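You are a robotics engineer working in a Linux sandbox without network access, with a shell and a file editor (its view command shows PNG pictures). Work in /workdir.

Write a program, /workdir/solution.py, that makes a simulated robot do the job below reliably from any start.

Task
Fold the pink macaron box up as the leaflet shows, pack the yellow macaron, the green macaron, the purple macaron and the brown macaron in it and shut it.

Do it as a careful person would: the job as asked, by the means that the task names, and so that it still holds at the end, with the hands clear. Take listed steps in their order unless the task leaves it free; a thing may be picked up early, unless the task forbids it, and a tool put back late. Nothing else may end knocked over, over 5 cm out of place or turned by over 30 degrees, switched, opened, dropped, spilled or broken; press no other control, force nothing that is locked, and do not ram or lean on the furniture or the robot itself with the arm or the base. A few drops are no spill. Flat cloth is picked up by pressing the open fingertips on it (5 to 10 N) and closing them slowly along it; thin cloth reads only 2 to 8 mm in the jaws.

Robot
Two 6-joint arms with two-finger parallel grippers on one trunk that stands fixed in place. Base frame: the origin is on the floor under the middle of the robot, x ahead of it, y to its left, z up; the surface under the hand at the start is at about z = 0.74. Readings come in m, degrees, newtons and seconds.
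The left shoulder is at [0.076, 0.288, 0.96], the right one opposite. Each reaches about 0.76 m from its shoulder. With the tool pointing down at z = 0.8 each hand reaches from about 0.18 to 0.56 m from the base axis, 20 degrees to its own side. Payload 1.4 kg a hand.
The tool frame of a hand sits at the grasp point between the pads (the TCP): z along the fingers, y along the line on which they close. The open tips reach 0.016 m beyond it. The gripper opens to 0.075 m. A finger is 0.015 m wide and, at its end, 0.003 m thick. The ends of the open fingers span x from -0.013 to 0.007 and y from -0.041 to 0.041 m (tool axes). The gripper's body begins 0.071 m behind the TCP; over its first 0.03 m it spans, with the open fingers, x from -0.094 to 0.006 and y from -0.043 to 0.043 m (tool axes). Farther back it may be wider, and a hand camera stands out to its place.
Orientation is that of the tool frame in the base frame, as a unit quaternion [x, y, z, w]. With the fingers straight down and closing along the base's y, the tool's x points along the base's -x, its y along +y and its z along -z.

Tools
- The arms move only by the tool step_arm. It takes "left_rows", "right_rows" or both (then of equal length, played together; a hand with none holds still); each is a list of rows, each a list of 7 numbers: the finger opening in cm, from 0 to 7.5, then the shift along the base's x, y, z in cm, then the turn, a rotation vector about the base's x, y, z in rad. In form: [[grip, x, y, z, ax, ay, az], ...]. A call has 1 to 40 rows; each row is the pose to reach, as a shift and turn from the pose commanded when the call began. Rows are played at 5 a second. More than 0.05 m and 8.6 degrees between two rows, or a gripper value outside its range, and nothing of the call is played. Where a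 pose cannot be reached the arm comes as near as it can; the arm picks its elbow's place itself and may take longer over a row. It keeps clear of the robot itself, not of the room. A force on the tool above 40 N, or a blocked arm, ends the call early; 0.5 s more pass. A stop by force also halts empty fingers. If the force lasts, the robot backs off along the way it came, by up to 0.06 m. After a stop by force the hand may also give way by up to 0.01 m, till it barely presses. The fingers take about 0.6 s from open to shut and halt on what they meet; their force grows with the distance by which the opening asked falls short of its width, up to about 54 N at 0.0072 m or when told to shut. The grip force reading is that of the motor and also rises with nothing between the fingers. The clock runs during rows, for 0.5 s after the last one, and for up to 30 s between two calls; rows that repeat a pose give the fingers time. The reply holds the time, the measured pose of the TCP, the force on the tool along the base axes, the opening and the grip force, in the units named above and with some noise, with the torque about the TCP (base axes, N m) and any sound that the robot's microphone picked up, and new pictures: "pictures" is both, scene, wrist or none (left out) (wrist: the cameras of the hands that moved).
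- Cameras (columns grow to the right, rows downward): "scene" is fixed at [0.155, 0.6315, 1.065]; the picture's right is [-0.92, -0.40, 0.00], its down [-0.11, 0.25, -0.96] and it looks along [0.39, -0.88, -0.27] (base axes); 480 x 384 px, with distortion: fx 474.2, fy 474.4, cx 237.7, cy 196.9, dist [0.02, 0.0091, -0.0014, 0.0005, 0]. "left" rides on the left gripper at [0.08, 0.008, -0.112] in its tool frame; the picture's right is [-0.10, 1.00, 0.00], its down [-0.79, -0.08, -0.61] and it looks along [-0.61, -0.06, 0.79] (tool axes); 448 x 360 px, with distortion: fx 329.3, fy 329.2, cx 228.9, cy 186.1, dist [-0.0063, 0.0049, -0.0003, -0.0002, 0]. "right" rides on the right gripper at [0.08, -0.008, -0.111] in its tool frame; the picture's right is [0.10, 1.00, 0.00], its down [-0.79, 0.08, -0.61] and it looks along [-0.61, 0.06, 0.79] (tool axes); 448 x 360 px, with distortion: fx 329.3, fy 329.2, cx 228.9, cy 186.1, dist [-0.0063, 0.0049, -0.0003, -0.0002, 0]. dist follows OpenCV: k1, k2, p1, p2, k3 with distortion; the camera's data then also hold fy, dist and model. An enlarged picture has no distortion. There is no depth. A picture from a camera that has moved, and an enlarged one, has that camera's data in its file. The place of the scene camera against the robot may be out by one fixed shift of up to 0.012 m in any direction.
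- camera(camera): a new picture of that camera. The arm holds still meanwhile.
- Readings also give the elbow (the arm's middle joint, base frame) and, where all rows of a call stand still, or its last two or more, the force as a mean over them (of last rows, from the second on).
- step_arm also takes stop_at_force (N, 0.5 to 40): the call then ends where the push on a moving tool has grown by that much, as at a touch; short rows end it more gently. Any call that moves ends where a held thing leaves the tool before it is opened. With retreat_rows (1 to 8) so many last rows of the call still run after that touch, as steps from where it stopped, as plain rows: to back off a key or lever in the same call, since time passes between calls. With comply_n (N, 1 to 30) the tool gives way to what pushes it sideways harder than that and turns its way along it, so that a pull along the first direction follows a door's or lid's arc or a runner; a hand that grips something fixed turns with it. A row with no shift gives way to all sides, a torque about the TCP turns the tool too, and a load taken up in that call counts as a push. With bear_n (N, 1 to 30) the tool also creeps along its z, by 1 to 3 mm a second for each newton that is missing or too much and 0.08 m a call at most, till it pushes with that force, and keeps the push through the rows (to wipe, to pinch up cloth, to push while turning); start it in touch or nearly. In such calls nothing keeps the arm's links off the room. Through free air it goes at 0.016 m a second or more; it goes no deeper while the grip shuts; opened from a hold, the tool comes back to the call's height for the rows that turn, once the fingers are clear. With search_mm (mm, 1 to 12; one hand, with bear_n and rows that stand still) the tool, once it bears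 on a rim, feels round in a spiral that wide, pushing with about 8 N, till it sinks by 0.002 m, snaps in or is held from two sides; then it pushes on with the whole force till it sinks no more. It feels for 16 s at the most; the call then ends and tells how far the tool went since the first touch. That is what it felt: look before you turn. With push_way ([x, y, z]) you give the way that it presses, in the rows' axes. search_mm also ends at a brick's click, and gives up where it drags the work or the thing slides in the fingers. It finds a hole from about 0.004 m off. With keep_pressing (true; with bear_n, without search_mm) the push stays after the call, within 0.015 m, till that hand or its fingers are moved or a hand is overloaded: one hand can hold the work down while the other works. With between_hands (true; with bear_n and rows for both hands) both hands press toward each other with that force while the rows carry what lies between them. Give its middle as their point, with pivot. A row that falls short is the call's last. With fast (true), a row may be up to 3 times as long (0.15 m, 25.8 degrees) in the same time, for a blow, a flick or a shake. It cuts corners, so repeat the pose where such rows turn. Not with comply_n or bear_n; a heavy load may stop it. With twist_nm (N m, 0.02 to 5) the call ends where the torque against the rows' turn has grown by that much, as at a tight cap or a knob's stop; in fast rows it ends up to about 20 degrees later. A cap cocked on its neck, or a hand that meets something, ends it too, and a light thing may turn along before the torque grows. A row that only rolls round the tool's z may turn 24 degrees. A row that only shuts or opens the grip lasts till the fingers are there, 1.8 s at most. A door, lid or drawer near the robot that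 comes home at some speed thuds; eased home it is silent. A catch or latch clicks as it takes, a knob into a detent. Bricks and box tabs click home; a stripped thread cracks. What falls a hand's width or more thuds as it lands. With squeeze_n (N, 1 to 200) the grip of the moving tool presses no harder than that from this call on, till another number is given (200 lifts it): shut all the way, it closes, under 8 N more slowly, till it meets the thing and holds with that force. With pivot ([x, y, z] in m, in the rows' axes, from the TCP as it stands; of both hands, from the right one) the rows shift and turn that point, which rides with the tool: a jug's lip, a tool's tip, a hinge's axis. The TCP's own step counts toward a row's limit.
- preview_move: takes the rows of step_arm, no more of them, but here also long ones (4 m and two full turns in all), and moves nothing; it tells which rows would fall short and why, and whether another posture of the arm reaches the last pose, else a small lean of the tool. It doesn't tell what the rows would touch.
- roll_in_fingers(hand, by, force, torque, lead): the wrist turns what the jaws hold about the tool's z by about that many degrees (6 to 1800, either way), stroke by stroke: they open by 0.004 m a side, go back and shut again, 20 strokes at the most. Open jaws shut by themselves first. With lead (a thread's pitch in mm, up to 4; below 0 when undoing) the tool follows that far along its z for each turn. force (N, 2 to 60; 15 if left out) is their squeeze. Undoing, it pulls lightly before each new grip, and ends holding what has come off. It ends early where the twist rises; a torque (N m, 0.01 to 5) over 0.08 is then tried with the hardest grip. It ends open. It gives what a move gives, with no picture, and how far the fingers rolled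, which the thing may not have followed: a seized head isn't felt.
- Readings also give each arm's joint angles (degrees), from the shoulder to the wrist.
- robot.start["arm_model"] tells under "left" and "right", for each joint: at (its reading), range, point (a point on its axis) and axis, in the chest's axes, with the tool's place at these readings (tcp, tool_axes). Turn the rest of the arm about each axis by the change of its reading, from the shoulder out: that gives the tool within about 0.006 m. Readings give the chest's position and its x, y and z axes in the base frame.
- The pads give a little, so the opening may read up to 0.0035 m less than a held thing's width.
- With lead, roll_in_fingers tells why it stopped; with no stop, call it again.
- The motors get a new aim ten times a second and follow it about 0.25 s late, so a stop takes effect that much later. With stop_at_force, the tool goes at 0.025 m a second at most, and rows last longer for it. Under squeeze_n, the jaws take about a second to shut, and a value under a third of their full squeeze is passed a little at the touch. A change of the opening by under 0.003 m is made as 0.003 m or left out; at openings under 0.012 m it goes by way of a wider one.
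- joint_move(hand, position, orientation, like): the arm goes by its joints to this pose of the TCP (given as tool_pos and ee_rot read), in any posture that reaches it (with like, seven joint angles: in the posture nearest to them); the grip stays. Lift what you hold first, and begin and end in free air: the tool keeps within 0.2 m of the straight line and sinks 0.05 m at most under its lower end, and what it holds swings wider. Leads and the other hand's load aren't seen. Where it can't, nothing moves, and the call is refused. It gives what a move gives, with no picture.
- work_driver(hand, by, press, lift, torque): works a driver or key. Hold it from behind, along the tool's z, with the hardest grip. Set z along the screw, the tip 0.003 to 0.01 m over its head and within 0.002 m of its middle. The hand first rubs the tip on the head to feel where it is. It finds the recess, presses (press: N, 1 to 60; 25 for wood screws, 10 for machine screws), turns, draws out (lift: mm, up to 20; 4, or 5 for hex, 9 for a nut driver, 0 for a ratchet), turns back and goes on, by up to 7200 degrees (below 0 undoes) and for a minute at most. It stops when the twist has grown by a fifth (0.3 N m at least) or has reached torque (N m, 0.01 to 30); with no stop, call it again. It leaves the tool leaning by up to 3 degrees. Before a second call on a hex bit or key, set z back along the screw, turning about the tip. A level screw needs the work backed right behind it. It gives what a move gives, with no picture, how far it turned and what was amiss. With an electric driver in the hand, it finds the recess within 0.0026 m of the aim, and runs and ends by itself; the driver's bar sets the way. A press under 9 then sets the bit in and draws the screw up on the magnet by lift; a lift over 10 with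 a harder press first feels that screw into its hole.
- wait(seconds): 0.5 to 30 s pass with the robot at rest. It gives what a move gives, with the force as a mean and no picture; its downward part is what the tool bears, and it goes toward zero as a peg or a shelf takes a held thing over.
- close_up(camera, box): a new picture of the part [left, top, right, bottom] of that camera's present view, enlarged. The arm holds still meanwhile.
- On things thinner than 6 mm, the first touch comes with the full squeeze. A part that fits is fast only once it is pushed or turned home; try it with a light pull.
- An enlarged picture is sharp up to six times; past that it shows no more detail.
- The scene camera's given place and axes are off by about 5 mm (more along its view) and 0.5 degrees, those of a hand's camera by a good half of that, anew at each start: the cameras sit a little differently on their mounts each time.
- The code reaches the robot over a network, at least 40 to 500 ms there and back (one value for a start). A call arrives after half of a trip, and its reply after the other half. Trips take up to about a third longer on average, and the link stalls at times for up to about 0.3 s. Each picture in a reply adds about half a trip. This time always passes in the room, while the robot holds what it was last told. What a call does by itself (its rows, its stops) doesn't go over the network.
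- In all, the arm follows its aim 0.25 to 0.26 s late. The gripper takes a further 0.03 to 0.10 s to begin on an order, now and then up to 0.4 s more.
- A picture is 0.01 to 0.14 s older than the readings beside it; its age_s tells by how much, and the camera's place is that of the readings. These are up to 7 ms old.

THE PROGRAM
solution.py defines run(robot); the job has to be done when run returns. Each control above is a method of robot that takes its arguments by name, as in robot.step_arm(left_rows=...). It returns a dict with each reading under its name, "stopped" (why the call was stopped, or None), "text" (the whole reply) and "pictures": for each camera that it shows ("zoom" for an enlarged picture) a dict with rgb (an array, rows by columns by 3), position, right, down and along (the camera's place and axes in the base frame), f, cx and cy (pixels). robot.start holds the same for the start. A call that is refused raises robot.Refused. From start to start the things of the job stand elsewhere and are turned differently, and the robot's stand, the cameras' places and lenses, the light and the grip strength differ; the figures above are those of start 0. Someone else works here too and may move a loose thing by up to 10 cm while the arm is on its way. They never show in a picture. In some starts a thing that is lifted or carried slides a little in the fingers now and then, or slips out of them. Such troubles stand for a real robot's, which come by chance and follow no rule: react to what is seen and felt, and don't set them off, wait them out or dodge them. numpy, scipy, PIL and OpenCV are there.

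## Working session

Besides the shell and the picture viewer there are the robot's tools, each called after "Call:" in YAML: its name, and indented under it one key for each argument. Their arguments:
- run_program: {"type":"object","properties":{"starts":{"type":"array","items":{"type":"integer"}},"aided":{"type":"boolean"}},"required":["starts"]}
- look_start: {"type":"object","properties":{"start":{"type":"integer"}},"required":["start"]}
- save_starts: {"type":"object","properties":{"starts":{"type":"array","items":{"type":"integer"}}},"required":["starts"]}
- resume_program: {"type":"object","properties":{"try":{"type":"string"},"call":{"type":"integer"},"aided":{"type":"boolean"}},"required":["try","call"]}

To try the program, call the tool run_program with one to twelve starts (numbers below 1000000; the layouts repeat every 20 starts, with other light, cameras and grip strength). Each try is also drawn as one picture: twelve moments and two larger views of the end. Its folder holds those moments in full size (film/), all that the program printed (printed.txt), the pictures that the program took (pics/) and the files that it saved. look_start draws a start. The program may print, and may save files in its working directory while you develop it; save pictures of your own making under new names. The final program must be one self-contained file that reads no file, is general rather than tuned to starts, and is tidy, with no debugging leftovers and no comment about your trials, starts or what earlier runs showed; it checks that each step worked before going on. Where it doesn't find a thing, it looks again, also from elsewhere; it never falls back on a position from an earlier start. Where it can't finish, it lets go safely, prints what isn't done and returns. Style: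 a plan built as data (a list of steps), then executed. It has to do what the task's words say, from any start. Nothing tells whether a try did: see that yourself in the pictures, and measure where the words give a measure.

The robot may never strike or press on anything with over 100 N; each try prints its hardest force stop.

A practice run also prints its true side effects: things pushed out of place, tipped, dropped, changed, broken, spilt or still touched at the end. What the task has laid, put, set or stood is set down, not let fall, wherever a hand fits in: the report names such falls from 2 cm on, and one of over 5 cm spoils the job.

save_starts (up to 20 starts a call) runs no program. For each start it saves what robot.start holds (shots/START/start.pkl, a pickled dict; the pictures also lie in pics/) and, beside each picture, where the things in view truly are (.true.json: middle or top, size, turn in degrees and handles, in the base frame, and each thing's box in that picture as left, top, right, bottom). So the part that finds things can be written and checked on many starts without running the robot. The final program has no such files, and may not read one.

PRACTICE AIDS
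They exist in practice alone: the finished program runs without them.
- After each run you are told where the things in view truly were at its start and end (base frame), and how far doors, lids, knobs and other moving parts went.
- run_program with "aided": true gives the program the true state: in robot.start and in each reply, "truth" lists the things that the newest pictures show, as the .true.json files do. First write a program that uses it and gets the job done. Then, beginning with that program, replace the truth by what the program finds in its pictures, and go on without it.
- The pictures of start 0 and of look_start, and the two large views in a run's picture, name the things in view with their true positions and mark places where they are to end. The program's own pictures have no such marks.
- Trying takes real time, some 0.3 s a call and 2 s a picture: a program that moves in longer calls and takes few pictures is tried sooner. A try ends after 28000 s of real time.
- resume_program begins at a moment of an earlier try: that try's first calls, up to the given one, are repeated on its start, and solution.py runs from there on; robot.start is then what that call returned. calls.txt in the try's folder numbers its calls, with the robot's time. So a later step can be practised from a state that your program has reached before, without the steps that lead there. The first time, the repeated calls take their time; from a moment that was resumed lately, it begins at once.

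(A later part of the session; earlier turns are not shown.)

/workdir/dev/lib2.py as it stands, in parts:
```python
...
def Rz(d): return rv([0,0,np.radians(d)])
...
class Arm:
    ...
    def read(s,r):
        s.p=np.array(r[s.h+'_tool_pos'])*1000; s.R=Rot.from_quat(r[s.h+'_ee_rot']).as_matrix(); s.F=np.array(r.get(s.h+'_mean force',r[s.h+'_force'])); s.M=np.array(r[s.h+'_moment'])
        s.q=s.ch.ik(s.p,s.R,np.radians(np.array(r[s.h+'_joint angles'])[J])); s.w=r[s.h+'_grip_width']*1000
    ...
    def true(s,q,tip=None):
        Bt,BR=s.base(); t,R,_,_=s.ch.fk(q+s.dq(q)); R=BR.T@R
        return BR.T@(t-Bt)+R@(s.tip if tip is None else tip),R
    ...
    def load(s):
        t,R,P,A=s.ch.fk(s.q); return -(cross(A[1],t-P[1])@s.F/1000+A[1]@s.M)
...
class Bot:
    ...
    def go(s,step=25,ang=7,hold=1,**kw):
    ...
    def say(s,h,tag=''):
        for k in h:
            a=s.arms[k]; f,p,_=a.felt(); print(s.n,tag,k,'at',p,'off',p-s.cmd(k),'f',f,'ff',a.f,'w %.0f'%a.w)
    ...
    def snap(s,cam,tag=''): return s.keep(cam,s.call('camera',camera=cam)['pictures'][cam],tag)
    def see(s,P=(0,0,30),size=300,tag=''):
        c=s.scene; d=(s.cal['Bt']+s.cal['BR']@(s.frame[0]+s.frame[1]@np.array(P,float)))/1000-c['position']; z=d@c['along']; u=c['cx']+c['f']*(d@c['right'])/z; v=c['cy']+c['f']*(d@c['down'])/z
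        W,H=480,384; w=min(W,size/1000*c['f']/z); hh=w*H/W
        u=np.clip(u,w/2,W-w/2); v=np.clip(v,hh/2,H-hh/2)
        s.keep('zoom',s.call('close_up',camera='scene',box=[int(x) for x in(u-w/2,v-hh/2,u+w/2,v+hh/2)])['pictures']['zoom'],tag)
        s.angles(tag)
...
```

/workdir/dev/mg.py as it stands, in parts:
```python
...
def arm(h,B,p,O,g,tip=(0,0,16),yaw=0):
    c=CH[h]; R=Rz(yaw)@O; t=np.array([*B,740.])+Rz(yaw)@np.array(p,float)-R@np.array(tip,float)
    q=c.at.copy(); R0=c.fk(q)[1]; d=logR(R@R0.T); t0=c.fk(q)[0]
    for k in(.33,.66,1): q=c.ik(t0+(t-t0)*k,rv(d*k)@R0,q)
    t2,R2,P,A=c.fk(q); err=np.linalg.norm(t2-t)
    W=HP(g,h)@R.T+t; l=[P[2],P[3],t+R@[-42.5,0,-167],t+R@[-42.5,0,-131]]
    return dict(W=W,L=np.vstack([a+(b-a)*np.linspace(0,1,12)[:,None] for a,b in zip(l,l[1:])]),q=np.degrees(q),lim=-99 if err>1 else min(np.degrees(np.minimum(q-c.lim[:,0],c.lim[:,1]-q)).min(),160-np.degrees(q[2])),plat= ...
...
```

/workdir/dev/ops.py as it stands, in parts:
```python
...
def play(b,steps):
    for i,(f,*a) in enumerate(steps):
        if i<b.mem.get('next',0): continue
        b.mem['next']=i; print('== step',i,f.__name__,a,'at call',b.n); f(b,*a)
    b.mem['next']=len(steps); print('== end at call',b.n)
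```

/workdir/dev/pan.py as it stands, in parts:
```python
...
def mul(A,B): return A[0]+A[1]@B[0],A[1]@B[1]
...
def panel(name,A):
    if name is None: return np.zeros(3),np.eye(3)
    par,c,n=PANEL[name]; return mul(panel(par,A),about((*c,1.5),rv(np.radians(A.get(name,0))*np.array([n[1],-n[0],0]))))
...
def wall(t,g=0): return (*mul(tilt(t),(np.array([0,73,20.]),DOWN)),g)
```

```bash
cd /workdir/dev; cat ops.py; cat pan.py; cat e15.py; cat e14.py; cat e12.py; cat e13.py
```

```text
def meet(b,h,edge,n,push=3.5,hov=2.0):
    edge=np.array([*edge[:2],0.]); n=np.array([*n[:2],0.]); a=b.arms[h]
    z0=touch(b,h,edge-5*n+[0,0,7]); zc=z0+hov; log=[]
    for d,f in((-5,0),(-2,0),(1,0),(1,push*.5),(1,push)):
        for k in range(3):
            b.go(**{h:[(edge+d*n+[0,0,zc],None,None,f*n)]},step=1.5); e=b.at(h)[2]-z0-hov; log.append('%.1f/%.1f'%((b.at(h)-edge)@n,e+hov)); zc-=.6*e
            if abs(e)<.7: break
    print('meet',' '.join(log))
    b.go(**{h:[(edge+n+[0,0,zc-3],None,None,push*n)]},step=1,hold=2); b.say(h,'seated')
    return z0,zc
Z=np.array([0,0,1.])
def cs(t): return np.cos(np.radians(t)),np.sin(np.radians(t))
def other(h): return 'R' if h=='L' else 'L'
def ang(b,h,name,w=140):
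    if type(b.robot).__name__=='Fake': return 10
    if name=='front':
        tipshot(b,b.arms[h],name,400); x=[b.truth[k]['now'] for k in('front wall','wall top','inner wall')]; print('    front',x); return round(sum(x),1)
    tipshot(b,b.arms[h],name,w); return b.truth[name]['now']
def track(b,h,pts,step=3,gain=.8,lim=(30,30,6),d=None,talk=False):
    a=b.arms[h]; d=np.zeros(3) if d is None else d
    for p,*w in pts:
        b.go(**{h:[(p+d,*w)]},step=step); f,q,_=a.felt(); d=np.clip(d+gain*(p-q),-np.array(lim),lim)
        if talk: print('     track',q,'err',q-p,'f',f)
    return d
def pry(b,h,name,c,n,R,O,tip,push=16,top=34,hf=29):
    a=b.arms[h]; k=other(h); H=b.cmd(k); c=np.array([*c,0.]); n=np.array([*n,0.]); a.tip=np.array(tip,float)
    b.go(**{h:[(c+(R+7)*n+85*Z,O,75),(c+(R+7)*n+25*Z,)]})
    for att in range(3):
        z0,zc=meet(b,h,c+R*n,-n,3)
        def arc(z,f=push): S=z/R; C=np.sqrt(1-S*S); return (c+(R-1)*C*n+(z0+z)*Z,O,75,-f*C*n+(-f*S+np.interp(z,[0,14],[-3,push*.25]))*Z)
        b.go(**{h:[arc(0)],k:[(H,None,None,push*.45*n-hf*Z)]},hold=2)
        b.go(**{h:[arc(z) for z in np.r_[np.arange(.4,6,.4),np.arange(6,R*cs(top)[1],1.2)]]},step=3); m=ang(b,h,name); b.say(h+k,m)
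        b.go(**{h:[arc(R*cs(top)[1],0),(c+(R+13)*n+R*.5*Z,),(c+(R+9)*n+(z0+4)*Z,),(c+(R+4)*n+(z0+2.5)*Z,)],k:[(H,None,None,-hf*Z)]},step=6); r=ang(b,h,name); print('pry',name,m,r)
        if r>5: break
    else: raise Short
    b.mem['z0']=z0
def under(b,h,name,c,n,R,f=8,lam=7):
    c=np.array([*c,0.]); n=np.array([*n,0.]); z0=b.mem['z0']; Cl,Sl=cs(lam)
    def u(t,d,k): C,S=cs(t); return (c+(R*C+1.5*S-d*Sl)*n+(z0+1.5+R*S-1.5*C-d*Cl)*Z,None,None,-f*k*n+f*k*.3*C*Z)
    b.go(**{h:[(c+(R-2.5)*n+(z0+2.5)*Z,None,None,-f*.6*n)]},step=2)
    b.go(**{h:[u(t,d*R/48,k) for t,d,k in((15,6,.9),(22,7,1),(30,8,1),(42,10,1),(58,12,.8))]},step=3); b.say(h,ang(b,h,name))
def over(b,h,name,c,n,r,ts,f,back=True):
    c=np.array([*c,0.]); n=np.array([*n,0.]); z0=b.mem['z0']
    def p(t,r,f): C,S=cs(t); return (c+(r*C+1.5*S)*n+(z0+1.5+r*S-1.5*C)*Z,None,None,f*(-S*n+C*Z))
    track(b,h,[p(t,r,np.interp(t,[130,150],[f,f+3])) for t in ts],talk=True); b.say(h,ang(b,h,name))
    if back: b.go(**{h:[p(t,r+2,0) for t in ts[::-1] if t>85]+[(c+12*n+(r+40)*Z,)]},step=8); b.see(tag=name)
HOLD={'R':((-12,-20),ori(0,-12,-28)),'L':((-12,20),ori(0,-12,28))}
def pin(b,h):
    uv,O=HOLD[h]; b.locate(); b.arms[h].tip=np.array([0,0,16.]); b.go(**{h:[((*uv,90),O,0)]}); hold(b,h,uv,O,f=26); b.locate()
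def away(b,h):
    s=1 if h=='L' else -1; p=b.cmd(h); b.go(**{h:[(p,),(p+[0,0,3],)]},step=12); b.arms[h].tip=np.array([0,0,16.]); p=b.cmd(h); b.go(**{h:[((*p[:2],max(p[2],100)),),((0,s*130,150),ori(0))]})
def start(b): b.jump('L',(60,120,150),ori(-90)); b.jump('R',(0,-130,150),ori(0))
def side(b,s,V=35):
    name='left side' if s>0 else 'right side'; c=(s*71.5,V); n=(s,0); b.locate()
    pry(b,'L',name,c,n,48,ori(-90,s*7,30),(7,s*37.5,16)); under(b,'L',name,c,n,48); over(b,'L',name,c,n,38,(75,95,115,132,144,153,160,162),5)
def drag(b,h,d):
    H=b.cmd(h); d=np.array([*d,0.]); b.go(**{h:[(H,None,None,-8*Z),(H+d,None,None,5*d/np.linalg.norm(d)-8*Z),(H+d,None,None,-8*Z)]},step=4); b.see(tag='drag'); letgo(b,h,20)
def ear(b,h,s,end=140):
    w=1 if h=='L' else -1; name=('left ' if s>0 else 'right ')+('front' if w>0 else 'back')+' ear'; a=b.arms[h]; b.locate(); a.tip=np.array([0,0,16.]); c=np.array([s*71.5,w*73,0])
    def P(e,z=None,f=2):
        I=lambda x,y:np.interp(e,x,y); C,S=cs(e); d=np.array([-s*S,w*C,0]); m=np.array([s*C,w*S,0]); g=I([-30,30],[60,30])
        O=Rz(s*w*I([-10,30],[0,38]))@ori(-90*w,s*8,28*w)
        return (c+(z or I([40,70],[12,30]))*Z+50*d+2*m-O@[0,s*w*g/2,0],O,g,-f*m)
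    b.go(**{h:[((*b.cmd(h)[:2],max(b.cmd(h)[2],90)),),P(-55,90,0),P(-55,f=0)]})
    b.go(**{h:[P(e) for e in range(-45,76,15)]},step=5); b.say(h,ang(b,h,name,200))
    O=ori(-90*w,0,28*w)
    def Q(ui,uo,v,z=33,f=0): return ((s*(ui+uo)/2,w*v,z),O,uo-ui,(0,-w*f,0))
    b.go(**{h:[P(45,32,0),P(30,70,0),Q(62,92,125,70),Q(62,92,125)]},step=12); b.say(h,ang(b,h,name,200))
    b.go(**{h:[Q(48,88,112,f=1),Q(35,86,95,f=2),Q(33,86,78,f=2)]},step=5); b.say(h,ang(b,h,name,200))
    b.go(**{h:[Q(33,83,64,f=2),Q(37,77,53,f=2),Q(47,72,46,f=1)]},step=4,hold=3); b.say(h,ang(b,h,name,200))
    b.angles(); b.go(**{h:[Q(12,72,46),Q(12,72,52,75)]},step=8); b.see(tag=name)
def front(b):
    b.locate(); pry(b,'L','front',(0,127),(0,1),49,ori(0,-10,7),(7,37.5,16),top=52)
def front2(b):
    h='L'; z0=b.mem['z0']
    def P(t,r,d,f): C,S=cs(t); return (np.array([0,76.5+r*C,z0+r*S-d]),None,None,(0,-f,f*.3*C))
    b.go(L=[((0,173,z0+2.5),None,None,(0,-3,0))],step=2)
    b.go(L=[P(t,r,d,f) for t,r,d,f in((12,98,7,4),(25,96,10,4),(45,94,13,4),(65,93,14,3.5))],step=3); b.say('L',ang(b,h,'front'))
    b.go(L=[P(t,93,14,3) for t in(80,90)],step=3); b.say('L',ang(b,h,'front')); b.see((0,70,50))
    b.go(L=[P(t,93,14,0) for t in(75,60)]+[((0,150,90),),((0,150,110),)],step=10); ang(b,h,'front')
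def front3(b):
    h='L'; b.L.tip=np.array([0,0,16.]); O=ori(0,-5,0); b.locate()
    def Q(vi,vo,z,f=(0,0)): return (np.array([-10,(vi+vo)/2,z]),O,vo-vi,(0,*f))
    def T(t,vo,f):
        C,S=cs(t); c,s=cs(t/2); v=76.5-6.8*s-33*S+1.5*C+np.interp(t,[60,100],[3,0]); return Q(v,max(v,vo),49.6+6.8*c+33*C+1.5*S,(-f*C,-f*S))
    b.go(L=[Q(150,150,105),Q(150,150,62),Q(125,125,68,(-2,0)),Q(100,100,80,(-3,0)),T(10,0,3)],step=6); b.say('L',ang(b,h,'front')); d=None
    for t,vo,f in((35,70,5),(60,85,6),(85,88,6),(105,88,6),(120,84,5),(135,80,4),(150,78,2),(165,78,1)):
        d=track(b,h,[T(t,vo,f)],d=d,lim=(0,12,4)); b.say('L',(t,ang(b,h,'front')))
        if t in(85,135): b.see((0,60,40),220)
    b.go(L=[Q(70,77,17)],step=2,hold=4); b.say('L',ang(b,h,'front')); b.see((0,60,40),220)
    b.go(L=[Q(73,73,17)],step=2,hold=4); b.say('L',ang(b,h,'front'))
    b.go(L=[Q(60,86,17),Q(60,86,75)],step=8); ang(b,h,'front'); b.see((0,60,40),220)
def play(b,steps):
    for i,(f,*a) in enumerate(steps):
        if i<b.mem.get('next',0): continue
        b.mem['next']=i; print('== step',i,f.__name__,a,'at call',b.n); f(b,*a)
    b.mem['next']=len(steps); print('== end at call',b.n)
PANEL={'far':(None,(71.5,0),(1,0)),'near':(None,(-71.5,0),(-1,0)),'back':(None,(0,-76.5),(0,-1)),'lid':('back',(0,-124.7),(0,-1)),'flap':('lid',(0,-267.8),(0,-1)),
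 'far wing':('lid',(67.2,0),(1,0)),'near wing':('lid',(-67.2,0),(-1,0))}
def mul(A,B): return A[0]+A[1]@B[0],A[1]@B[1]
def about(p,R): p=np.array(p,float); return p-R@p,R
def panel(name,A):
    if name is None: return np.zeros(3),np.eye(3)
    par,c,n=PANEL[name]; return mul(panel(par,A),about((*c,1.5),rv(np.radians(A.get(name,0))*np.array([n[1],-n[0],0]))))
def tilt(t): T=about((0,78,0),Rx(-t)); return T[0]+[0,0,min(t,3)],T[1]
END=np.array([[-1,0,0],[0,0,1],[0,1,0.]]).T
def on(name,A,t,u,v,g,turn=0,f=0,up=0,fn=0):
    p,R=mul(tilt(t),mul(panel(name,A),(np.array([u,v,1.5+up]),END@Rz(turn)))); return p,R,g,-f*R[:,2]+fn*R[:,1]
def wall(t,g=0): return (*mul(tilt(t),(np.array([0,73,20.]),DOWN)),g)
def move(b,B):
    c=b.cal; b.frame=b.L.frame=b.R.frame=(c['BR'].T@(np.array([*B,740.])-c['Bt']),c['BR'].T)
def grab(b):
    b.locate(); b.L.tip=b.R.tip=np.array([0,0,16.])
    b.go(L=[((0,73,80),DOWN,40),wall(0,40),wall(0),wall(0)],R=[((0,-150,130),ori(0,0,-30),60),((0,-230,200),ori(0,0,-45),60)],step=15,hold=3); b.say('L')
    b.go(L=[wall(3)]); move(b,(340,90)); b.go(L=[wall(3)],R=[((0,-310,190),ori(0,-5,-55),60)],step=10)
    b.go(L=[wall(t) for t in range(8,29,5)]); b.see((0,-100,100),500); b.say('L')
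def raise_(b):
    A=dict(back=-2); b.go(R=[on('flap',A,28,0,-330,60)]); b.snap('right'); b.go(R=[on('flap',A,28,0,-250,60),on('flap',A,28,0,-250,0)],step=15,hold=3); b.see((0,-100,100),500); b.say('R')
    S=[(t,28-t-2) for t in range(24,-1,-4)]+[(0,a) for a in range(33,89,5)]
    for part in (S[:7],S[7:13],S[13:]):
        b.go(L=[wall(t) for t,a in part],R=[on('flap',dict(back=a),t,0,-250,0,f=3,fn=np.interp(a,[0,25],[0,3.5])) for t,a in part],step=50,ang=8); b.see((0,-70,100),500); b.say('LR'); state(b)
    b.go(R=[on('flap',dict(back=a),0,0,-250,0) for a in (76,68,60)]+[on('flap',dict(back=52),0,0,-250,50),on('flap',dict(back=52),0,0,-330,50)]); b.see((0,-70,100),500)
def state(b):
    if type(b.robot).__name__=='Fake': return dict(back=50,lid=5)
    T=b.truth['lid']; c=b.frame[1].T@(b.cal['BR'].T@(np.array(T['centre'])*1000-b.cal['Bt'])-b.frame[0]); l=T['now']
    bw=min(np.arange(0,100,.5),key=lambda a:np.linalg.norm((mul(panel('lid',dict(back=a,lid=l)),(np.array([0,-196.2,1.5]),np.eye(3)))[0]-c)[1:])); print('state',bw,l); return dict(back=bw,lid=l)
def wing(b,s,top=130):
    name='far wing' if s>0 else 'near wing'; a0=0 if s>0 else 45; b.see((0,-70,100),500); T=0; A=state(b)
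    def W(a,v,g,k=1): return on(name,{**A,name:a},T,s*86,v,g,0 if s>0 else -180*k)
    if s<0: b.go(R=[on('lid',A,T,u,-335,70,turn) for u,turn in((60,0),(0,-45),(-40,-90))])
    b.go(R=[W(a0,-335,70)]); b.snap('right'); b.go(R=[W(a0,-232,70),W(a0,-232,0)],step=15,hold=3); b.see((0,-130,130),400); b.say('R')
    for part in (range(a0+10,71,10),range(80,top+1,10)): b.go(R=[W(a,-232,0) for a in part]); b.see((0,-130,130),400); b.say('LR')
    b.go(R=[W(a,-232,0) for a in range(top,69,-10)]+[W(70,-232,20),W(70,-335,20)],step=15); b.see((0,-130,130),400)
def main(b):
    b.mem['next']=0; play(b,[(grab,),(raise_,),(wing,1),(wing,-1)])
def front3(b,U=15):
    h='L'; b.L.tip=np.array([0,0,16.]); O=ori(0,0,0); b.locate()
    def Q(vi,vo,z,f=(0,0)): return (np.array([U,(vi+vo)/2,z]),O,vo-vi,(0,*f))
    def T(t,vo,f,wt):
        C,S=cs(t); c,s=cs(wt); v=76.5-6.8*s-30*S+1.5*C+np.interp(t,[60,100],[3,0]); return Q(v,max(v,vo),49.6+6.8*c+30*C+1.5*S,(-f*C,-f*S))
    b.go(L=[Q(150,150,105),Q(150,150,62),Q(125,125,68,(-2,0)),Q(100,100,80,(-2,0)),T(15,0,2.5,10)],step=6); b.say('L',ang(b,h,'front')); d=None
    for t,vo,f in((35,70,3),(60,85,3.5),(85,88,4),(105,88,4),(120,84,4),(135,82,3),(150,80,2)):
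        d=track(b,h,[T(t,vo,f,min(t*.45,45))],d=d,lim=(0,12,3)); b.say('L',(t,ang(b,h,'front')))
    letgo(b,'R',10)
    p=b.cmd('L'); b.go(L=[((U,72.5+d[1],21),None,11)],step=3,hold=3); b.say('L',ang(b,h,'front')); b.see((0,60,40),260)
def home(b):
    b.R.tip=np.array([-3,0,16.]); O=ori(-50,-13,-38); p=b.cmd('R')
    b.go(R=[((-25,-30,60),),((-48,-40,80),O),((-48,70.5,70),),((-48,70.5,60),)],step=12); b.say('R'); b.see((0,60,40),260)
    for z,f in((56,3),(55,10),(54,16),(52,22),(51,28)):
        b.go(R=[((-48,70.5,z),None,None,(0,0,-f))],step=1,hold=2); b.say('R',ang(b,'L','front'))
    b.see((0,60,40),260)
    b.go(R=[((-48,70.5,54),),((-48,70.5,75),),((-48,0,90),)],step=8)
    p=b.cmd('L'); b.go(L=[(p,None,28),(p+[0,0,55],)],step=8); ang(b,'L','front'); b.see((0,60,40),260)
def main(b):
    front3(b); print('== home',b.n); home(b)
def main(b):
    play(b,[(start,),(pin,'R'),(side,1),(drag,'R',(25,0)),(pin,'R'),(side,-1),(ear,'L',-1),(ear,'L',1),(away,'L'),(away,'R'),(pin,'L'),(ear,'R',-1),(ear,'R',1),(away,'R'),(away,'L')])
def main(b):
    play(b,[(pin,'R'),(front,),(front2,),(front3,),(away,'L'),(away,'R')]); b.see()
```

```bash
cd /workdir/dev; cat dry.py mg.py clr2.py sheet.py pr; cat /tmp/s.py; ls /workdir/runs | tail -5; ls /workdir/pics | head; ls /tmp/*.png /tmp/*.py
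```

```text
"kinematic dry run of ../solution.py: joint limits and clearances"
import sys,pickle,numpy as np,importlib.util,os,io,contextlib
from scipy.spatial import cKDTree
from scipy.spatial.transform import Rotation as Rot
sys.path.insert(0,'/workdir/dev'); from clr2 import hand
import lib1; from lib1 import Chain,rv,J
from cal2 import CAL
st=pickle.load(open('/workdir/shots/2/start.pkl','rb'))
import json,glob
T=[t for f in sorted(glob.glob('/workdir/shots/2/pics/*.true.json')) for t in json.load(open(f))['things']]
class Fake:
    class Refused(Exception): pass
    def __init__(s):
        s.start=dict(st,truth=T); s.ch={h:Chain(st['arm_model'][h]) for h in('left','right')}; s.q={}; s.g={}; s.n=0; s.bad=[]
        for h,c in s.ch.items(): s.q[h]=c.ik(np.array(st[h+'_tool_pos'])*1000,Rot.from_quat(st[h+'_ee_rot']).as_matrix(),c.at); s.g[h]=75
    def reply(s):
        r=dict(text='',stopped=None,pictures={k:st['pictures']['scene'] for k in('scene','zoom','left','right')},truth=T)
        for h,c in s.ch.items():
            t,R=c.fk(s.q[h])[:2]; r.update({h+'_tool_pos':t/1000,h+'_ee_rot':Rot.from_matrix(R).as_quat(),h+'_force':[0,0,0],h+'_moment':[0,0,0],h+'_joint angles':np.insert(np.degrees(s.q[h]),2,0),h+'_grip_width':s.g[h]/1000,h+'_grasp_force':0})
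        return r
    def check(s):
        C={};Lk={};o=dict()
        for h,c in s.ch.items():
            k=CAL[h]; q=s.q[h]; t,R,P,A=c.fk(q); pts=hand(s.g[h],1 if h=='left' else -1); X=np.vstack(list(pts.values()))
            W=X@R.T+t; o['plat']=min(o.get('plat',999),np.hypot(np.maximum(W[:,0]-146,0),np.maximum(W[:,2]-844,0)).min()-20)
            l=[P[2],P[3],t+R@[-42.5,0,-167],t+R@[-42.5,0,-131]]; Lk[h]=np.vstack([a+(b-a)*np.linspace(0,1,12)[:,None] for a,b in zip(l,l[1:])])
            t,R=c.fk(q+k['off']+k['sag']*(c.grav(q)-lib1.G0))[:2]; C[h]=((X@R.T+t)-k['Bt'])@k['BR']
            o['low']=min(o.get('low',999),C[h][len(pts['finger']):,2].min()-15)
            o['lim']=min(o.get('lim',999),np.degrees(np.minimum(q-c.lim[:,0],c.lim[:,1]-q)).min()); o['elbow']=min(o.get('elbow',999),160-np.degrees(q[2]))
        o['hands']=cKDTree(C['left']).query(C['right'])[0].min()-8; o['links']=np.linalg.norm(Lk['left'][:,None]-Lk['right'],axis=2).min()-142
        return o
    def step_arm(s,**kw):
        s.n+=1; T0={h:c.fk(s.q[h])[:2] for h,c in s.ch.items()}; n=max(len(kw.get(h+'_rows',[])) for h in s.ch); w={}
        for i in range(n):
            for h,c in s.ch.items():
                if h+'_rows' in kw:
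                    r=np.array(kw[h+'_rows'][i]); s.q[h]=c.ik(T0[h][0]+r[1:4]*10,rv(r[4:])@T0[h][1],s.q[h]); s.g[h]=r[0]*10
            if i%2==0 or i==n-1:
                for k,v in s.check().items(): w[k]=min(w.get(k,999),v)
        w={k:int(v) for k,v in w.items() if v<5}
        if w: s.bad.append((s.n,w))
        return s.reply()
    def joint_move(s,hand,position,orientation,like): s.n+=1; s.q[hand]=np.radians(np.array(like)[J]); return s.reply()
    def __getattr__(s,k):
        def f(**kw): s.n+=1; return s.reply()
        return f
sp=importlib.util.spec_from_file_location('sol','/workdir/solution.py'); m=importlib.util.module_from_spec(sp); sp.loader.exec_module(m)
os.chdir('/tmp'); f=Fake()
if m.STATE:
    z=pickle.loads(m.STATE); f.q={'left':z['L']['qc'],'right':z['R']['qc']}; f.g={'left':z['L']['g'],'right':z['R']['g']}; f.n=z['n']; T[:]=list(z['truth'].values()); f.start.update(f.reply())
with contextlib.redirect_stdout(io.StringIO()) as o: m.run(f)
print('calls',f.n); print('\n'.join(l for l in o.getvalue().split('\n') if 'LIMIT' in l))

import re
st=[(int(l.split()[-1]),l[3:50]) for l in o.getvalue().split('\n') if l.startswith('==')]
for (n0,t),(n1,_) in zip(st or [(0,'')],st[1:]+[(9999,'')]):
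    w={}
    for n,d in f.bad:
        if n0<n<=n1:
            for k,v in d.items():
                if v<w.get(k,(99,))[0]: w[k]=(v,n-n0)
    if w: print(t,w)
"nominal margins for pose pairs"
import sys,pickle,numpy as np
from scipy.spatial import cKDTree
from clr2 import hand
STATE=None
exec(open('/workdir/dev/lib2.py').read().split('class Short')[0])
st=pickle.load(open('/workdir/shots/2/start.pkl','rb')); CH={'L':Chain(st['arm_model']['left']),'R':Chain(st['arm_model']['right'])}
from functools import lru_cache
@lru_cache(None)
def HP(g,h): return np.vstack(list(hand(g,1 if h=='L' else -1).values()))
def arm(h,B,p,O,g,tip=(0,0,16),yaw=0):
    c=CH[h]; R=Rz(yaw)@O; t=np.array([*B,740.])+Rz(yaw)@np.array(p,float)-R@np.array(tip,float)
    q=c.at.copy(); R0=c.fk(q)[1]; d=logR(R@R0.T); t0=c.fk(q)[0]
    for k in(.33,.66,1): q=c.ik(t0+(t-t0)*k,rv(d*k)@R0,q)
    t2,R2,P,A=c.fk(q); err=np.linalg.norm(t2-t)
    W=HP(g,h)@R.T+t; l=[P[2],P[3],t+R@[-42.5,0,-167],t+R@[-42.5,0,-131]]
    return dict(W=W,L=np.vstack([a+(b-a)*np.linspace(0,1,12)[:,None] for a,b in zip(l,l[1:])]),q=np.degrees(q),lim=-99 if err>1 else min(np.degrees(np.minimum(q-c.lim[:,0],c.lim[:,1]-q)).min(),160-np.degrees(q[2])),plat=np.hypot(np.maximum(W[:,0]-146,0),np.maximum(W[:,2]-844,0)).min()-20)
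def pair(a,b): return cKDTree(a['W']).query(b['W'])[0].min()-8,np.linalg.norm(a['L'][:,None]-b['L'],axis=2).min()-142
from clr import *
from scipy.optimize import least_squares
from scipy.spatial import cKDTree
def boxpts(lo,hi,st=8):
    g=np.stack(np.meshgrid(*[np.linspace(a,b,max(2,int((b-a)/st)+1)) for a,b in zip(lo,hi)],indexing='ij'),-1).reshape(-1,3)
    return g[((g==lo)|(g==hi)).any(1)]
def hand(g,side=1):
    parts={}
    f=[]
    for z in np.linspace(16,-71,14):
        th=3+(min(16-z,70))/70*19; x0=max(-94,-11-(16-z)*1.2)
        for x in np.linspace(x0,7,max(2,int((7-x0)/8))):
            for s in(1,-1): f+=[[x,s*(g/2+th),z],[x,s*g/2,z]]
    parts['finger']=np.array(f); parts['body']=boxpts([-94,-43,-101],[6,43,-71])
    parts['wrist']=np.array([[-42.5+30*np.cos(t),30*np.sin(t),z] for t in np.arange(0,6.28,.4) for z in np.arange(-105,-200,-10)])
    parts['cam']=boxpts([-14,-14,-14],[14,14,14],7)+[80,8*side,-112]
    parts['stalk']=np.array([[x,0,-125] for x in range(-10,70,8)])
    return parts
def world(h,q,g):
    t,R,P,A=CH[h].fk(q); p={k:v@R.T+t for k,v in hand(g,1 if h=='left' else -1).items()}
    return p,P
if __name__=='__main__':
  B=bounds()
  for k,q,qr,gl,gr in B:
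    if k=='other': continue
    p,P=world('left',q,gl)
    o=[]
    for n,X in p.items():
        d=np.hypot(np.maximum(X[:,0]-145,0),np.maximum(X[:,2]-845,0)); i=d.argmin(); o.append((d[i],n,X[i].round()))
    o.sort(key=lambda x:x[0]); print('%.0f %s %s | %.0f %s'%(*o[0],*o[1][:2]))
  res=[]
  for k,q,qr,gl,gr in B:
    if k!='other': continue
    p,P=world('left',q,gl); r,Pr=world('right',qr,gr); o=[]
    for n,X in p.items():
        T=cKDTree(X)
        for m,Y in r.items(): o.append((T.query(Y)[0].min(),n,m))
    res.append(min(o))
  import collections
  D=collections.defaultdict(list)
  for d,n,m in res: D[tuple(sorted((n,m)))].append(int(d))
  for k,v in D.items(): print(k,sorted(v))
import sys,pickle,glob,cv2,numpy as np
d=sorted(glob.glob('/workdir/runs/*'))[-1] if len(sys.argv)<2 or sys.argv[1]=='-' else glob.glob(f'/workdir/runs/{sys.argv[1]}*')[0]
L=pickle.load(open(d+'/log.pkl','rb'))
if len(sys.argv)>2 and sys.argv[2]!='-': L=eval(sys.argv[2])
n=int(sys.argv[3]) if len(sys.argv)>3 else 4; W=int(sys.argv[4]) if len(sys.argv)>4 else 384
z=[]
for l in L:
    im=cv2.resize(l['pic']['rgb'],(W,W*4//5),interpolation=cv2.INTER_AREA)[...,::-1].copy(); im=(255*(im/255)**0.8).astype('u1'); cv2.putText(im,f"{l['n']} {l['tag']}",(4,16),0,.55,(255,255,0),2); z.append(im)
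while len(z)%n: z.append(z[0]*0)
cv2.imwrite('/tmp/g.png',np.vstack([np.hstack(z[i:i+n]) for i in range(0,len(z),n)])); print(d,len(L))
#!/bin/bash
grep -v '^touch\|^meet' $(ls -d /workdir/runs/* | tail -1)/printed.txt | head -${1:-40}
import sys; sys.path.insert(0,'/workdir/dev')
from mg import *
exec(open('/workdir/dev/pan.py').read())
B=eval(sys.argv[1])
def sh(tag,w,h='R'):
    a=arm(h,B,w[0],w[1],int(w[2])); print(tag,w[0].round(),a['q'].round(),'lim %.0f plat %.0f'%(a['lim'],a['plat']))
for t in(20,30):
  for v in(-330,-245): sh(('grab',t,v),on('flap',dict(back=-2),t,0,v,60))
for a in(30,50,70,93): sh(('raise',a),on('flap',dict(back=a),0,0,-245,0))
for T in(0,15):
  for s,name,turn in((1,'far wing',0),(-1,'near wing',-140)):
    sh((T,name,'pre'),on(name,{'back':52},T,s*86,-325,50,turn))
    for a in(0,60,120): sh((T,name,a),on(name,{'back':52,name:a},T,s*86,-232,0,turn))
for bw,f in((52,0),(52,60),(52,90),(20,90),(20,120),(10,130)): sh(('flap',bw,f),on('flap',{'back':bw,'flap':f},0,-25,-276,0))
040_start2
041_start2
042_start2
043_start2
044_start2
/tmp/a.py
/tmp/f.py
/tmp/f2.py
/tmp/f3.py
/tmp/f4.py
/tmp/f5.py
/tmp/g.png
/tmp/grid_left.png
/tmp/grid_right.png
/tmp/grid_scene.png
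/tmp/gs.py
/tmp/l.png
/tmp/mkcal.py
/tmp/p.py
/tmp/r.py
/tmp/s.py
/tmp/state.py
/tmp/z.png
```

View /workdir/start0/pics/000_scene.png

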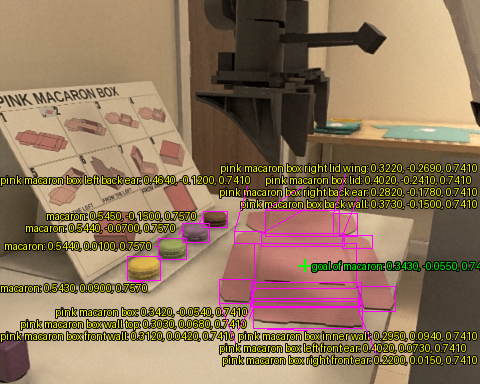

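```bash
cd /workdir/dev; python3 sheet.py 044 - 4 1600; cat ../runs/044*/printed.txt | tail -40
```

```text
/workdir/runs/044_start2 15
247  L at [-3.9 85.3 21.9] off [-3.8  2.3 -1.1] f [ 2.5 -0.8 -3. ] ff [0. 0. 0.] w 8
== step 1 raise_ [] at call 247
   251  box 3 12 0.4 tilt 28 bw~-1 rbe=80 l=-1 rs=89 lbe~78 rfe~90 ls=89 fw=90 lfe~90 wt=78 iw=102
251  R at [   0.4 -214.5  150.4] off [ 0.4 -0.8 -2.5] f [-3.  -0.2  2. ] ff [0. 0. 0.] w 2
   253  box 4 3 -0.1 tilt 1 bw~-1 rbe=80 l=7 rs=89 lbe~78 rfe~90 ls=89 fw=90 lfe~90 wt=78 iw=102 lf=-1
253  L at [-4.1 75.1 22.3] off [-4.1  2.1  2.3] f [  2.   -1.9 -11.1] ff [0. 0. 0.] w 8
253  R at [  -1.1 -235.1   76.5] off [-1.1 -2.6 -1.1] f [2.  2.3 0. ] ff [ 0.  -1.2  4.5] w 2
state 21.0 7.2
   255  box 4 3 0.4 tilt 3 bw~-1 rbe=81 l=35 rs=89 lbe~78 rfe~90 ls=88 fw=90 lfe~90 wt=79 iw=102 lf=-2
255  L at [-4.8 75.7 22.5] off [-4.7  2.7  2.5] f [ 3.2 -2.3 -9.4] ff [0. 0. 0.] w 9
255  R at [  -2.3 -179.2  143.1] off [ -2.3 -10.8  -5.5] f [2.2 5.5 0.6] ff [0.  1.4 4.4] w 2
state 30.5 34.9
LIMIT right [41.7 47.8 48.4 89.2 89.4 36.8]
   257  box 2 4 -0.4 tilt 0 bw~-1 rbe=89 l=10 rs=89 lbe~78 rfe~90 ls=89 fw=90 lfe~90 wt=76 iw=104 lf=-2
257  L at [-5.2 76.1 22.5] off [-5.2  3.   2.5] f [ 2.6 -1.3 -9.8] ff [0. 0. 0.] w 8
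257  R at [ -2.3 -85.2 178.7] off [-2.3 -2.7  3.8] f [ 0.2  3.6 -0.7] ff [0.  3.4 3.1] w 2
state 81.0 10.1
   259  box 3 4 -0.0 tilt 0 bw=31 rbe=83 l=13 rs=89 lbe=83 rfe~90 ls=89 fw=90 lfe~90 wt=76 iw=104
== step 2 wing [1] at call 259
   260  box 3 4 -0.0 tilt 0 bw=31 rbe=83 l=13 rs=89 lbe=83 rfe~90 ls=89 fw=90 lfe~90 wt=76 iw=104
state 32.5 13.0
   264  box 3 4 -0.1 tilt 0 bw~31 rbe=82 l=16 rs=89 lbe~83 rfe~90 ls=89 fw=90 lfe=90 wt=76 iw=104
264  R at [  85.1 -192.8  102.4] off [-0.8 -0.4 -1.5] f [-3.7 -0.4  0.2] ff [0. 0. 0.] w 2
   266  box 2 4 -0.2 tilt 0 bw~31 rbe=83 l=13 rs=89 lbe~83 llw=68 rfe~90 ls=89 fw=90 lfe=90 wt=76 iw=104
266  L at [-3.2 75.8 22.2] off [-3.2  2.8  2.2] f [ 0.2 -0.9 -8.5] ff [0. 0. 0.] w 8
266  R at [  76.3 -182.2  114.5] off [ 2.6 -2.4 -1.8] f [-4.9 -1.   3.9] ff [0. 0. 0.] w 2
   268  box 1 3 -1.1 tilt 0 bw~31 rbe~83 l=11 rs=89 lbe~83 llw=124 rfe~90 ls=89 fw=90 lfe=90 wt=76 iw=104 lf=-12
268  L at [-3.2 75.9 22.2] off [-3.2  2.9  2.2] f [ 0.1 -0.8 -9.6] ff [0. 0. 0.] w 8
268  R at [  58.8 -188.7  111.4] off [ 3.6 -6.6 -2.6] f [-3.9  1.   0.7] ff [0. 0. 0.] w 2
   270  box 2 3 -0.4 tilt 0 bw~31 rbe=83 l~11 rs=89 lbe=83 llw=66 rfe~90 ls=89 fw=90 lfe=90 wt=76 iw=104 lf=-1
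== step 3 wing [-1] at call 270
   271  box 2 3 -0.4 tilt 0 bw~31 rbe=83 l~11 rs=89 lbe=83 llw=66 rfe~90 ls=89 fw=90 lfe=90 wt=76 iw=104 lf=-1
state 33.5 11.3
LIMIT right [   9.5  -15.5  134.1   60.6   46.5 -126.6]
   ! 273 right hand out of reach, approached as far as the arm can: row 6 (row 6: joint 6 at its end (1 is at the shoulder); short by 0.003 m and 3.0 degrees)

SHORT
273  L at [-3.9 75.2 22.2] off [-3.9  2.2  2.2] f [ 0.5 -0.5 -9.2] ff [0. 0. 0.] w 8
273  R at [ -70.9 -258.3  183.4] off [ 1.4 -0.4  0. ] f [-2.8  0.7  0.1] ff [0. 0. 0.] w 70
   274  box 2 3 -0.4 tilt 0 bw~31 rbe=83 l~11 rs=89 lbe=83 llw~66 rfe~90 ls=89 fw=90 lfe=90 wt=76 iw=104 lf=-1
```

View /tmp/g.png

```text
read_image /tmp/g.png failed: ret.returncode=1, ret.stderr=b'convert: the picture is 6400x5120 pixels; each side may be at most 4096\n'
```

```bash
cd /workdir/dev; python3 sheet.py 044 - 4 384
```

```text
/workdir/runs/044_start2 15
```

View /tmp/g.png

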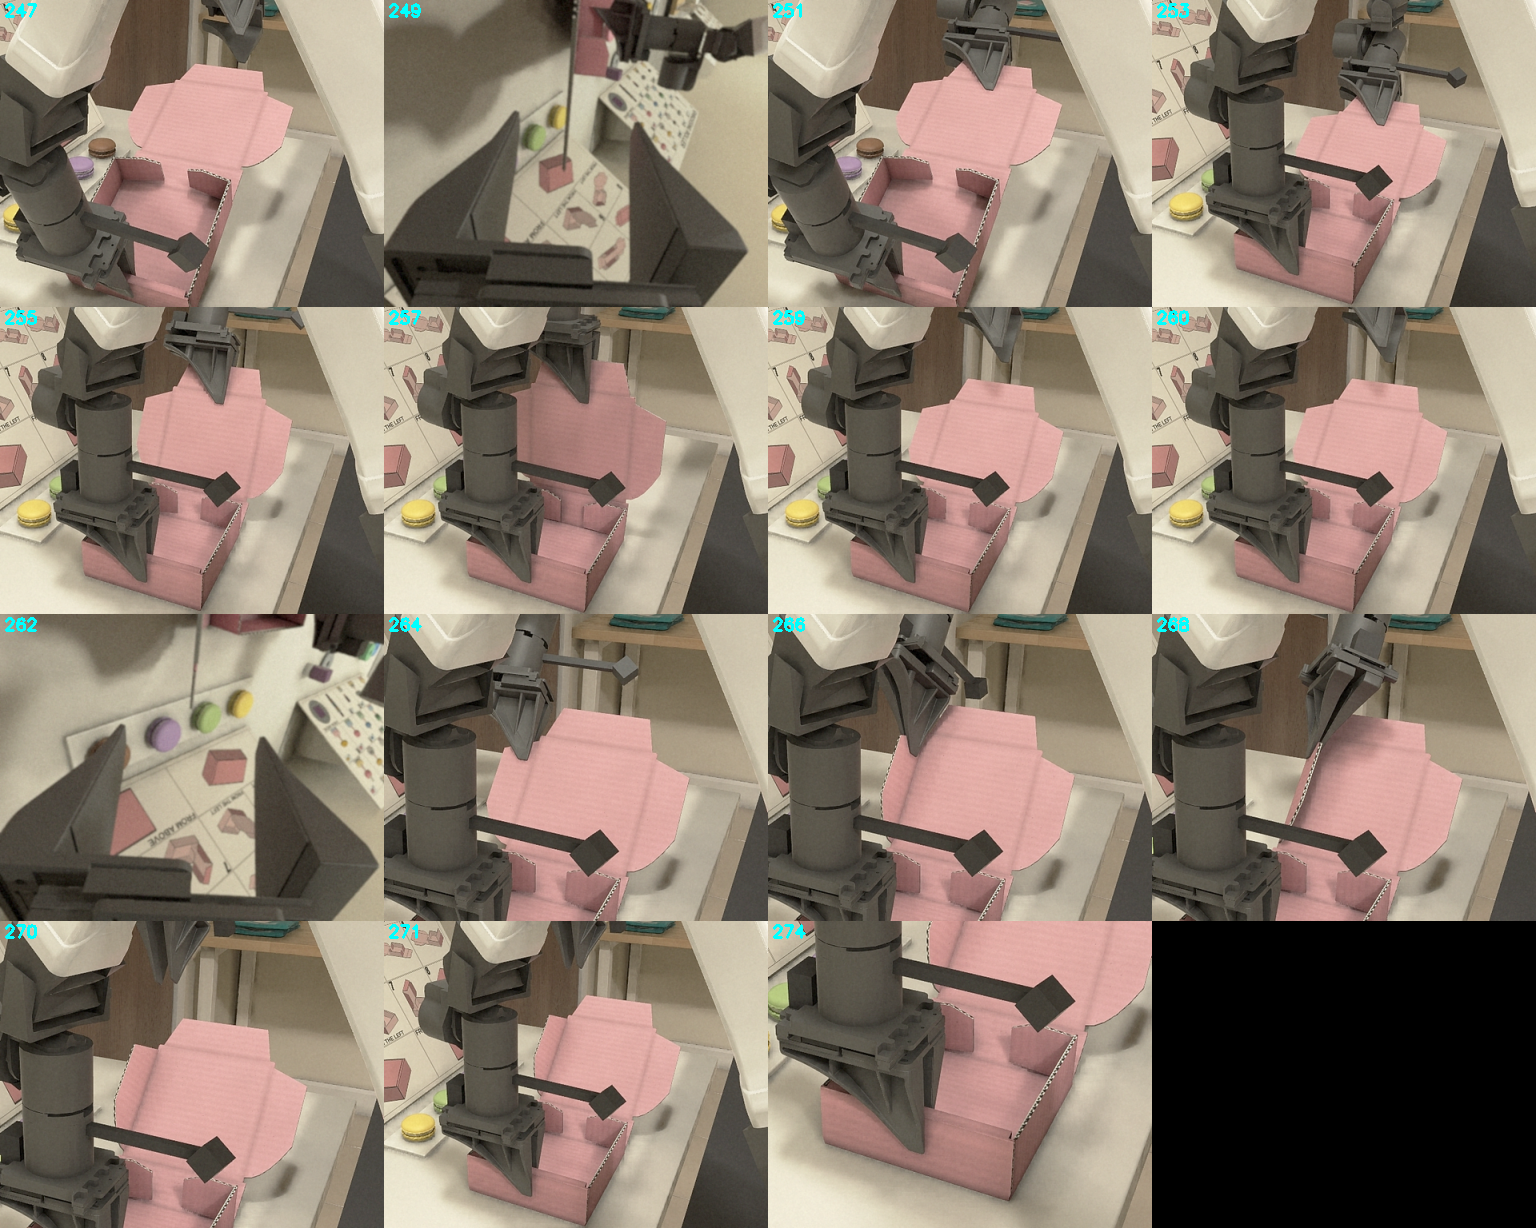

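```bash
cat > /tmp/s.py <<'E'
import sys; sys.path.insert(0,'/workdir/dev')
from mg import *
exec(open('/workdir/dev/pan.py').read())
def sh(w,B,yaw=0,h='R'):
    a=arm(h,B,w[0],w[1],int(w[2]),yaw=yaw); return a
for B in((340,50),(340,90),(340,130),(300,90)):
 for yaw in(-15,0,15):
  for T in(0,20):
    A=dict(back=32,lid=12); o=[]
    for a,v in((45,-335),(45,-232),(135,-232)):
        r=sh(on('near wing',{**A,'near wing':a},T,-86,v,40,-180),B,yaw); o.append('%4.0f/%3.0f'%(r['q'][5],min(r['lim'],99)))
    for a,v in((0,-335),(0,-232),(135,-232)):
        r=sh(on('far wing',{**A,'far wing':a},T,86,v,40,0),B,yaw); o.append('%4.0f/%3.0f'%(r['q'][5],min(r['lim'],99)))
    print(B,yaw,T,*o)
E
cd /workdir/dev; OMP_NUM_THREADS=1 python3 /tmp/s.py; python3 - <<'E'
import json,glob
for f in glob.glob('/workdir/shots/2/pics/*scene*.true.json'):
    for t in json.load(open(f))['things']:
        if 'flap' in t['name'] or 'lid' in t['name'] or t['name']=='pink macaron box' or 'inside' in t['name'] or t['name']=='macaron': print(t)
E
```

```text
(340, 50) -15 0  -94/  7  -67/ -8    2/  5    3/ 38   22/ 35  -96/ 14
(340, 50) -15 20  -64/ 20  -60/ 34   13/ 43   27/ 13   34/ 36  -84/ 34
(340, 50) 0 0 -144/-26 -110/  6  -28/ 25  -10/ 18    5/ 42 -120/ -2
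(340, 50) 0 20  -96/ 13  -87/ 31   -9/ 35   12/ -3   19/ 22 -104/ 14
(340, 50) 15 0 -166/-48 -145/-27  -52/ 37  -21/-99  -10/ 13 -141/-23
(340, 50) 15 20 -126/ -8 -115/  3  -30/ 24   -0/-99    5/ -5 -122/ -4
(340, 90) -15 0  -72/  5  -60/ -4   12/  7   13/ 40   31/ 34  -86/ 15
(340, 90) -15 20  -58/ 23  -56/ 41   19/ 44   34/ 16   40/ 38  -78/ 40
(340, 90) 0 0 -125/ -7  -96/  6  -17/ 25   -2/ 25   13/ 43 -111/  7
(340, 90) 0 20  -88/ 17  -81/ 37   -3/ 37   18/ -2   24/ 23  -98/ 20
(340, 90) 15 0 -155/-37 -132/-14  -43/ 42  -15/-99   -4/ 18 -133/-15
(340, 90) 15 20 -117/  1 -108/ 10  -24/ 26    5/-99   10/-99 -116/  2
(340, 130) -15 0  -61/  6  -55/  1   19/ 10   24/ 38   39/ 34  -78/ 18
(340, 130) -15 20  -54/ 25  -53/ 47   23/ 45   40/ 18   46/ 39  -73/ 42
(340, 130) 0 0 -107/ 11  -86/  8   -8/ 27    6/ 32   20/ 44 -102/ 16
(340, 130) 0 20  -82/ 20  -77/ 41    2/ 38   24/ -3   29/ 23  -93/ 25
(340, 130) 15 0 -143/-25 -121/ -3  -34/ 43   -9/-99    3/ 21 -125/ -7
(340, 130) 15 20 -110/  8 -102/ 16  -19/ 26    9/-99   15/-99 -111/  7
(300, 90) -15 0  -56/  3  -50/ -8   17/ -0   12/ 31   32/ 24  -82/  7
(300, 90) -15 20  -50/ 23  -49/ 38   24/ 42   36/ 18   43/ 41  -73/ 44
(300, 90) 0 0 -122/ -4  -88/ -1  -13/ 16   -2/ 30   14/ 43 -107/ 11
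(300, 90) 0 20  -81/ 17  -74/ 36    2/ 39   20/  6   27/ 29  -94/ 24
(300, 90) 15 0 -154/-36 -128/-10  -40/ 39  -15/  2   -2/ 29 -130/-12
(300, 90) 15 20 -112/  6 -102/ 16  -20/ 30    6/-99   12/ 10 -113/  5
{'name': 'pink macaron box', 'centre': [0.332, -0.008, 0.741], 'size': [0.143, 0.153, 0.003], 'yaw': -173.0, 'tilt': 0, 'foot_top_z': [0.74, 0.743], 'box': [239, 235, 348, 300]}
{'name': 'macaron', 'centre': [0.535, 0.101, 0.757], 'size': [0.046, 0.046, 0.023], 'yaw': 91.0, 'tilt': 0, 'foot_top_z': [0.746, 0.769], 'box': [138, 248, 168, 271]}
{'name': 'pink macaron box inside', 'top': [0.332, -0.009, 0.743], 'size': [0.116, 0.116], 'yaw': -173.0}
{'name': 'macaron', 'centre': [0.537, 0.021, 0.757], 'size': [0.046, 0.046, 0.023], 'yaw': 131.0, 'tilt': 0, 'foot_top_z': [0.746, 0.769], 'box': [166, 226, 193, 248]}
{'name': 'macaron', 'centre': [0.538, -0.059, 0.757], 'size': [0.046, 0.046, 0.023], 'yaw': 171.0, 'tilt': 0, 'foot_top_z': [0.746, 0.769], 'box': [189, 209, 214, 228]}
{'name': 'macaron', 'centre': [0.54, -0.139, 0.757], 'size': [0.046, 0.046, 0.023], 'yaw': -149.0, 'tilt': 0, 'foot_top_z': [0.746, 0.769], 'box': [209, 194, 232, 211]}
{'name': 'pink macaron box lid', 'centre': [0.355, -0.203, 0.741], 'moves': 'turns', 'axis': [-0.99, -0.12, 0.0], 'pivot': [0.346, -0.132, 0.741], 'now': 0.0, 'shut_open': [90.0, 0.0], 'box': [277, 195, 358, 235]}
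{'name': 'pink macaron box right lid wing', 'centre': [0.27, -0.216, 0.741], 'handles': [[0.258, -0.228, 0.741]], 'moves': 'turns', 'axis': [-0.12, 0.99, 0.0], 'pivot': [0.288, -0.211, 0.741], 'now': 0.0, 'shut_open': [90.0, 0.0], 'box': [349, 205, 377, 235]}
{'name': 'pink macaron box left lid wing', 'centre': [0.44, -0.196, 0.741], 'handles': [[0.455, -0.205, 0.741]], 'moves': 'turns', 'axis': [0.12, -0.99, 0.0], 'pivot': [0.421, -0.195, 0.741], 'now': 0.0, 'shut_open': [90.0, 0.0], 'box': [264, 196, 293, 224]}
```

```bash
cd /workdir/dev
cat > e16.py <<'E'
def move(b,B,yaw=0):
    c=b.cal; b.frame=b.L.frame=b.R.frame=(c['BR'].T@(np.array([*B,740.])-c['Bt']),c['BR'].T@Rz(yaw))
def state(b):
    if type(b.robot).__name__=='Fake': return dict(back=32,lid=12)
    T=b.truth['lid']; c=b.frame[1].T@(b.cal['BR'].T@(np.array(T['centre'])*1000-b.cal['Bt'])-b.frame[0]); l=T['now']
    bw=min(np.arange(0,100,.5),key=lambda a:np.linalg.norm((mul(panel('lid',dict(back=a,lid=l)),(np.array([0,-196.2,1.5]),np.eye(3)))[0]-c)[1:])); print('state',bw,l); return dict(back=bw,lid=l)
def near(b,top=130,T=12):
    s=-1; name='near wing'; a0=45; A=dict(back=32,lid=12)
    move(b,(340,100),-10); b.go(L=[wall(3),wall(T)],R=[on('lid',A,T,60,-345,70)])
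    def W(a,v,g,k=1): return on(name,{**A,name:a},T,s*86,v,g,-180*k)
    b.go(R=[on('lid',A,T,u,-335,70,turn) for u,turn in((0,-45),(-40,-90))])
    b.go(R=[W(a0,-335,70)]); b.snap('right'); b.go(R=[W(a0,-232,70),W(a0,-232,0)],step=15,hold=3); b.see((0,-130,130),400); b.say('R')
    for part in (range(a0+10,71,10),range(80,top+1,10)): b.go(R=[W(a,-232,0) for a in part]); b.see((0,-130,130),400); b.say('LR')
    b.go(R=[W(a,-232,0) for a in range(top,69,-10)]+[W(70,-232,20),W(70,-335,20)],step=15); b.see((0,-130,130),400)
    b.go(R=[on('lid',A,T,u,-345,70,turn) for u,turn in((-40,-45),(-20,0))])
def flap(b,top=130):
    A=dict(back=32,lid=12); move(b,(340,60),0); b.go(L=[wall(3),wall(0)],R=[on('lid',A,0,-20,-345,70)]); b.see((0,-130,100),400); A=state(b)
    b.go(R=[on('flap',A,0,-20,-278,70),on('flap',A,0,-20,-278,0)],step=15,hold=3)
    def F(k,f,g=0,v=-278): return on('flap',dict(back=A['back']*(1-k)+4*k,lid=A['lid']*(1-k),flap=f),0,-20,v,g)
    b.go(R=[F(k,k*70) for k in np.arange(.1,1.01,.1)]); b.see((0,-200,50),400); b.say('LR')
    b.go(R=[F(1,f) for f in range(75,top+1,5)]); b.see((0,-200,50),400); b.say('LR')
    b.go(R=[F(1,f) for f in range(top,69,-10)]+[F(1,70,30),F(1,70,30,-330)]); b.see((0,-200,50),400); state(b)
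def main(b):
    b.mem['next']=0; play(b,[(near,),(flap,)])
E
RES="044 270" ./mk ops.py pan.py e16.py
```

```text
calls 292
```

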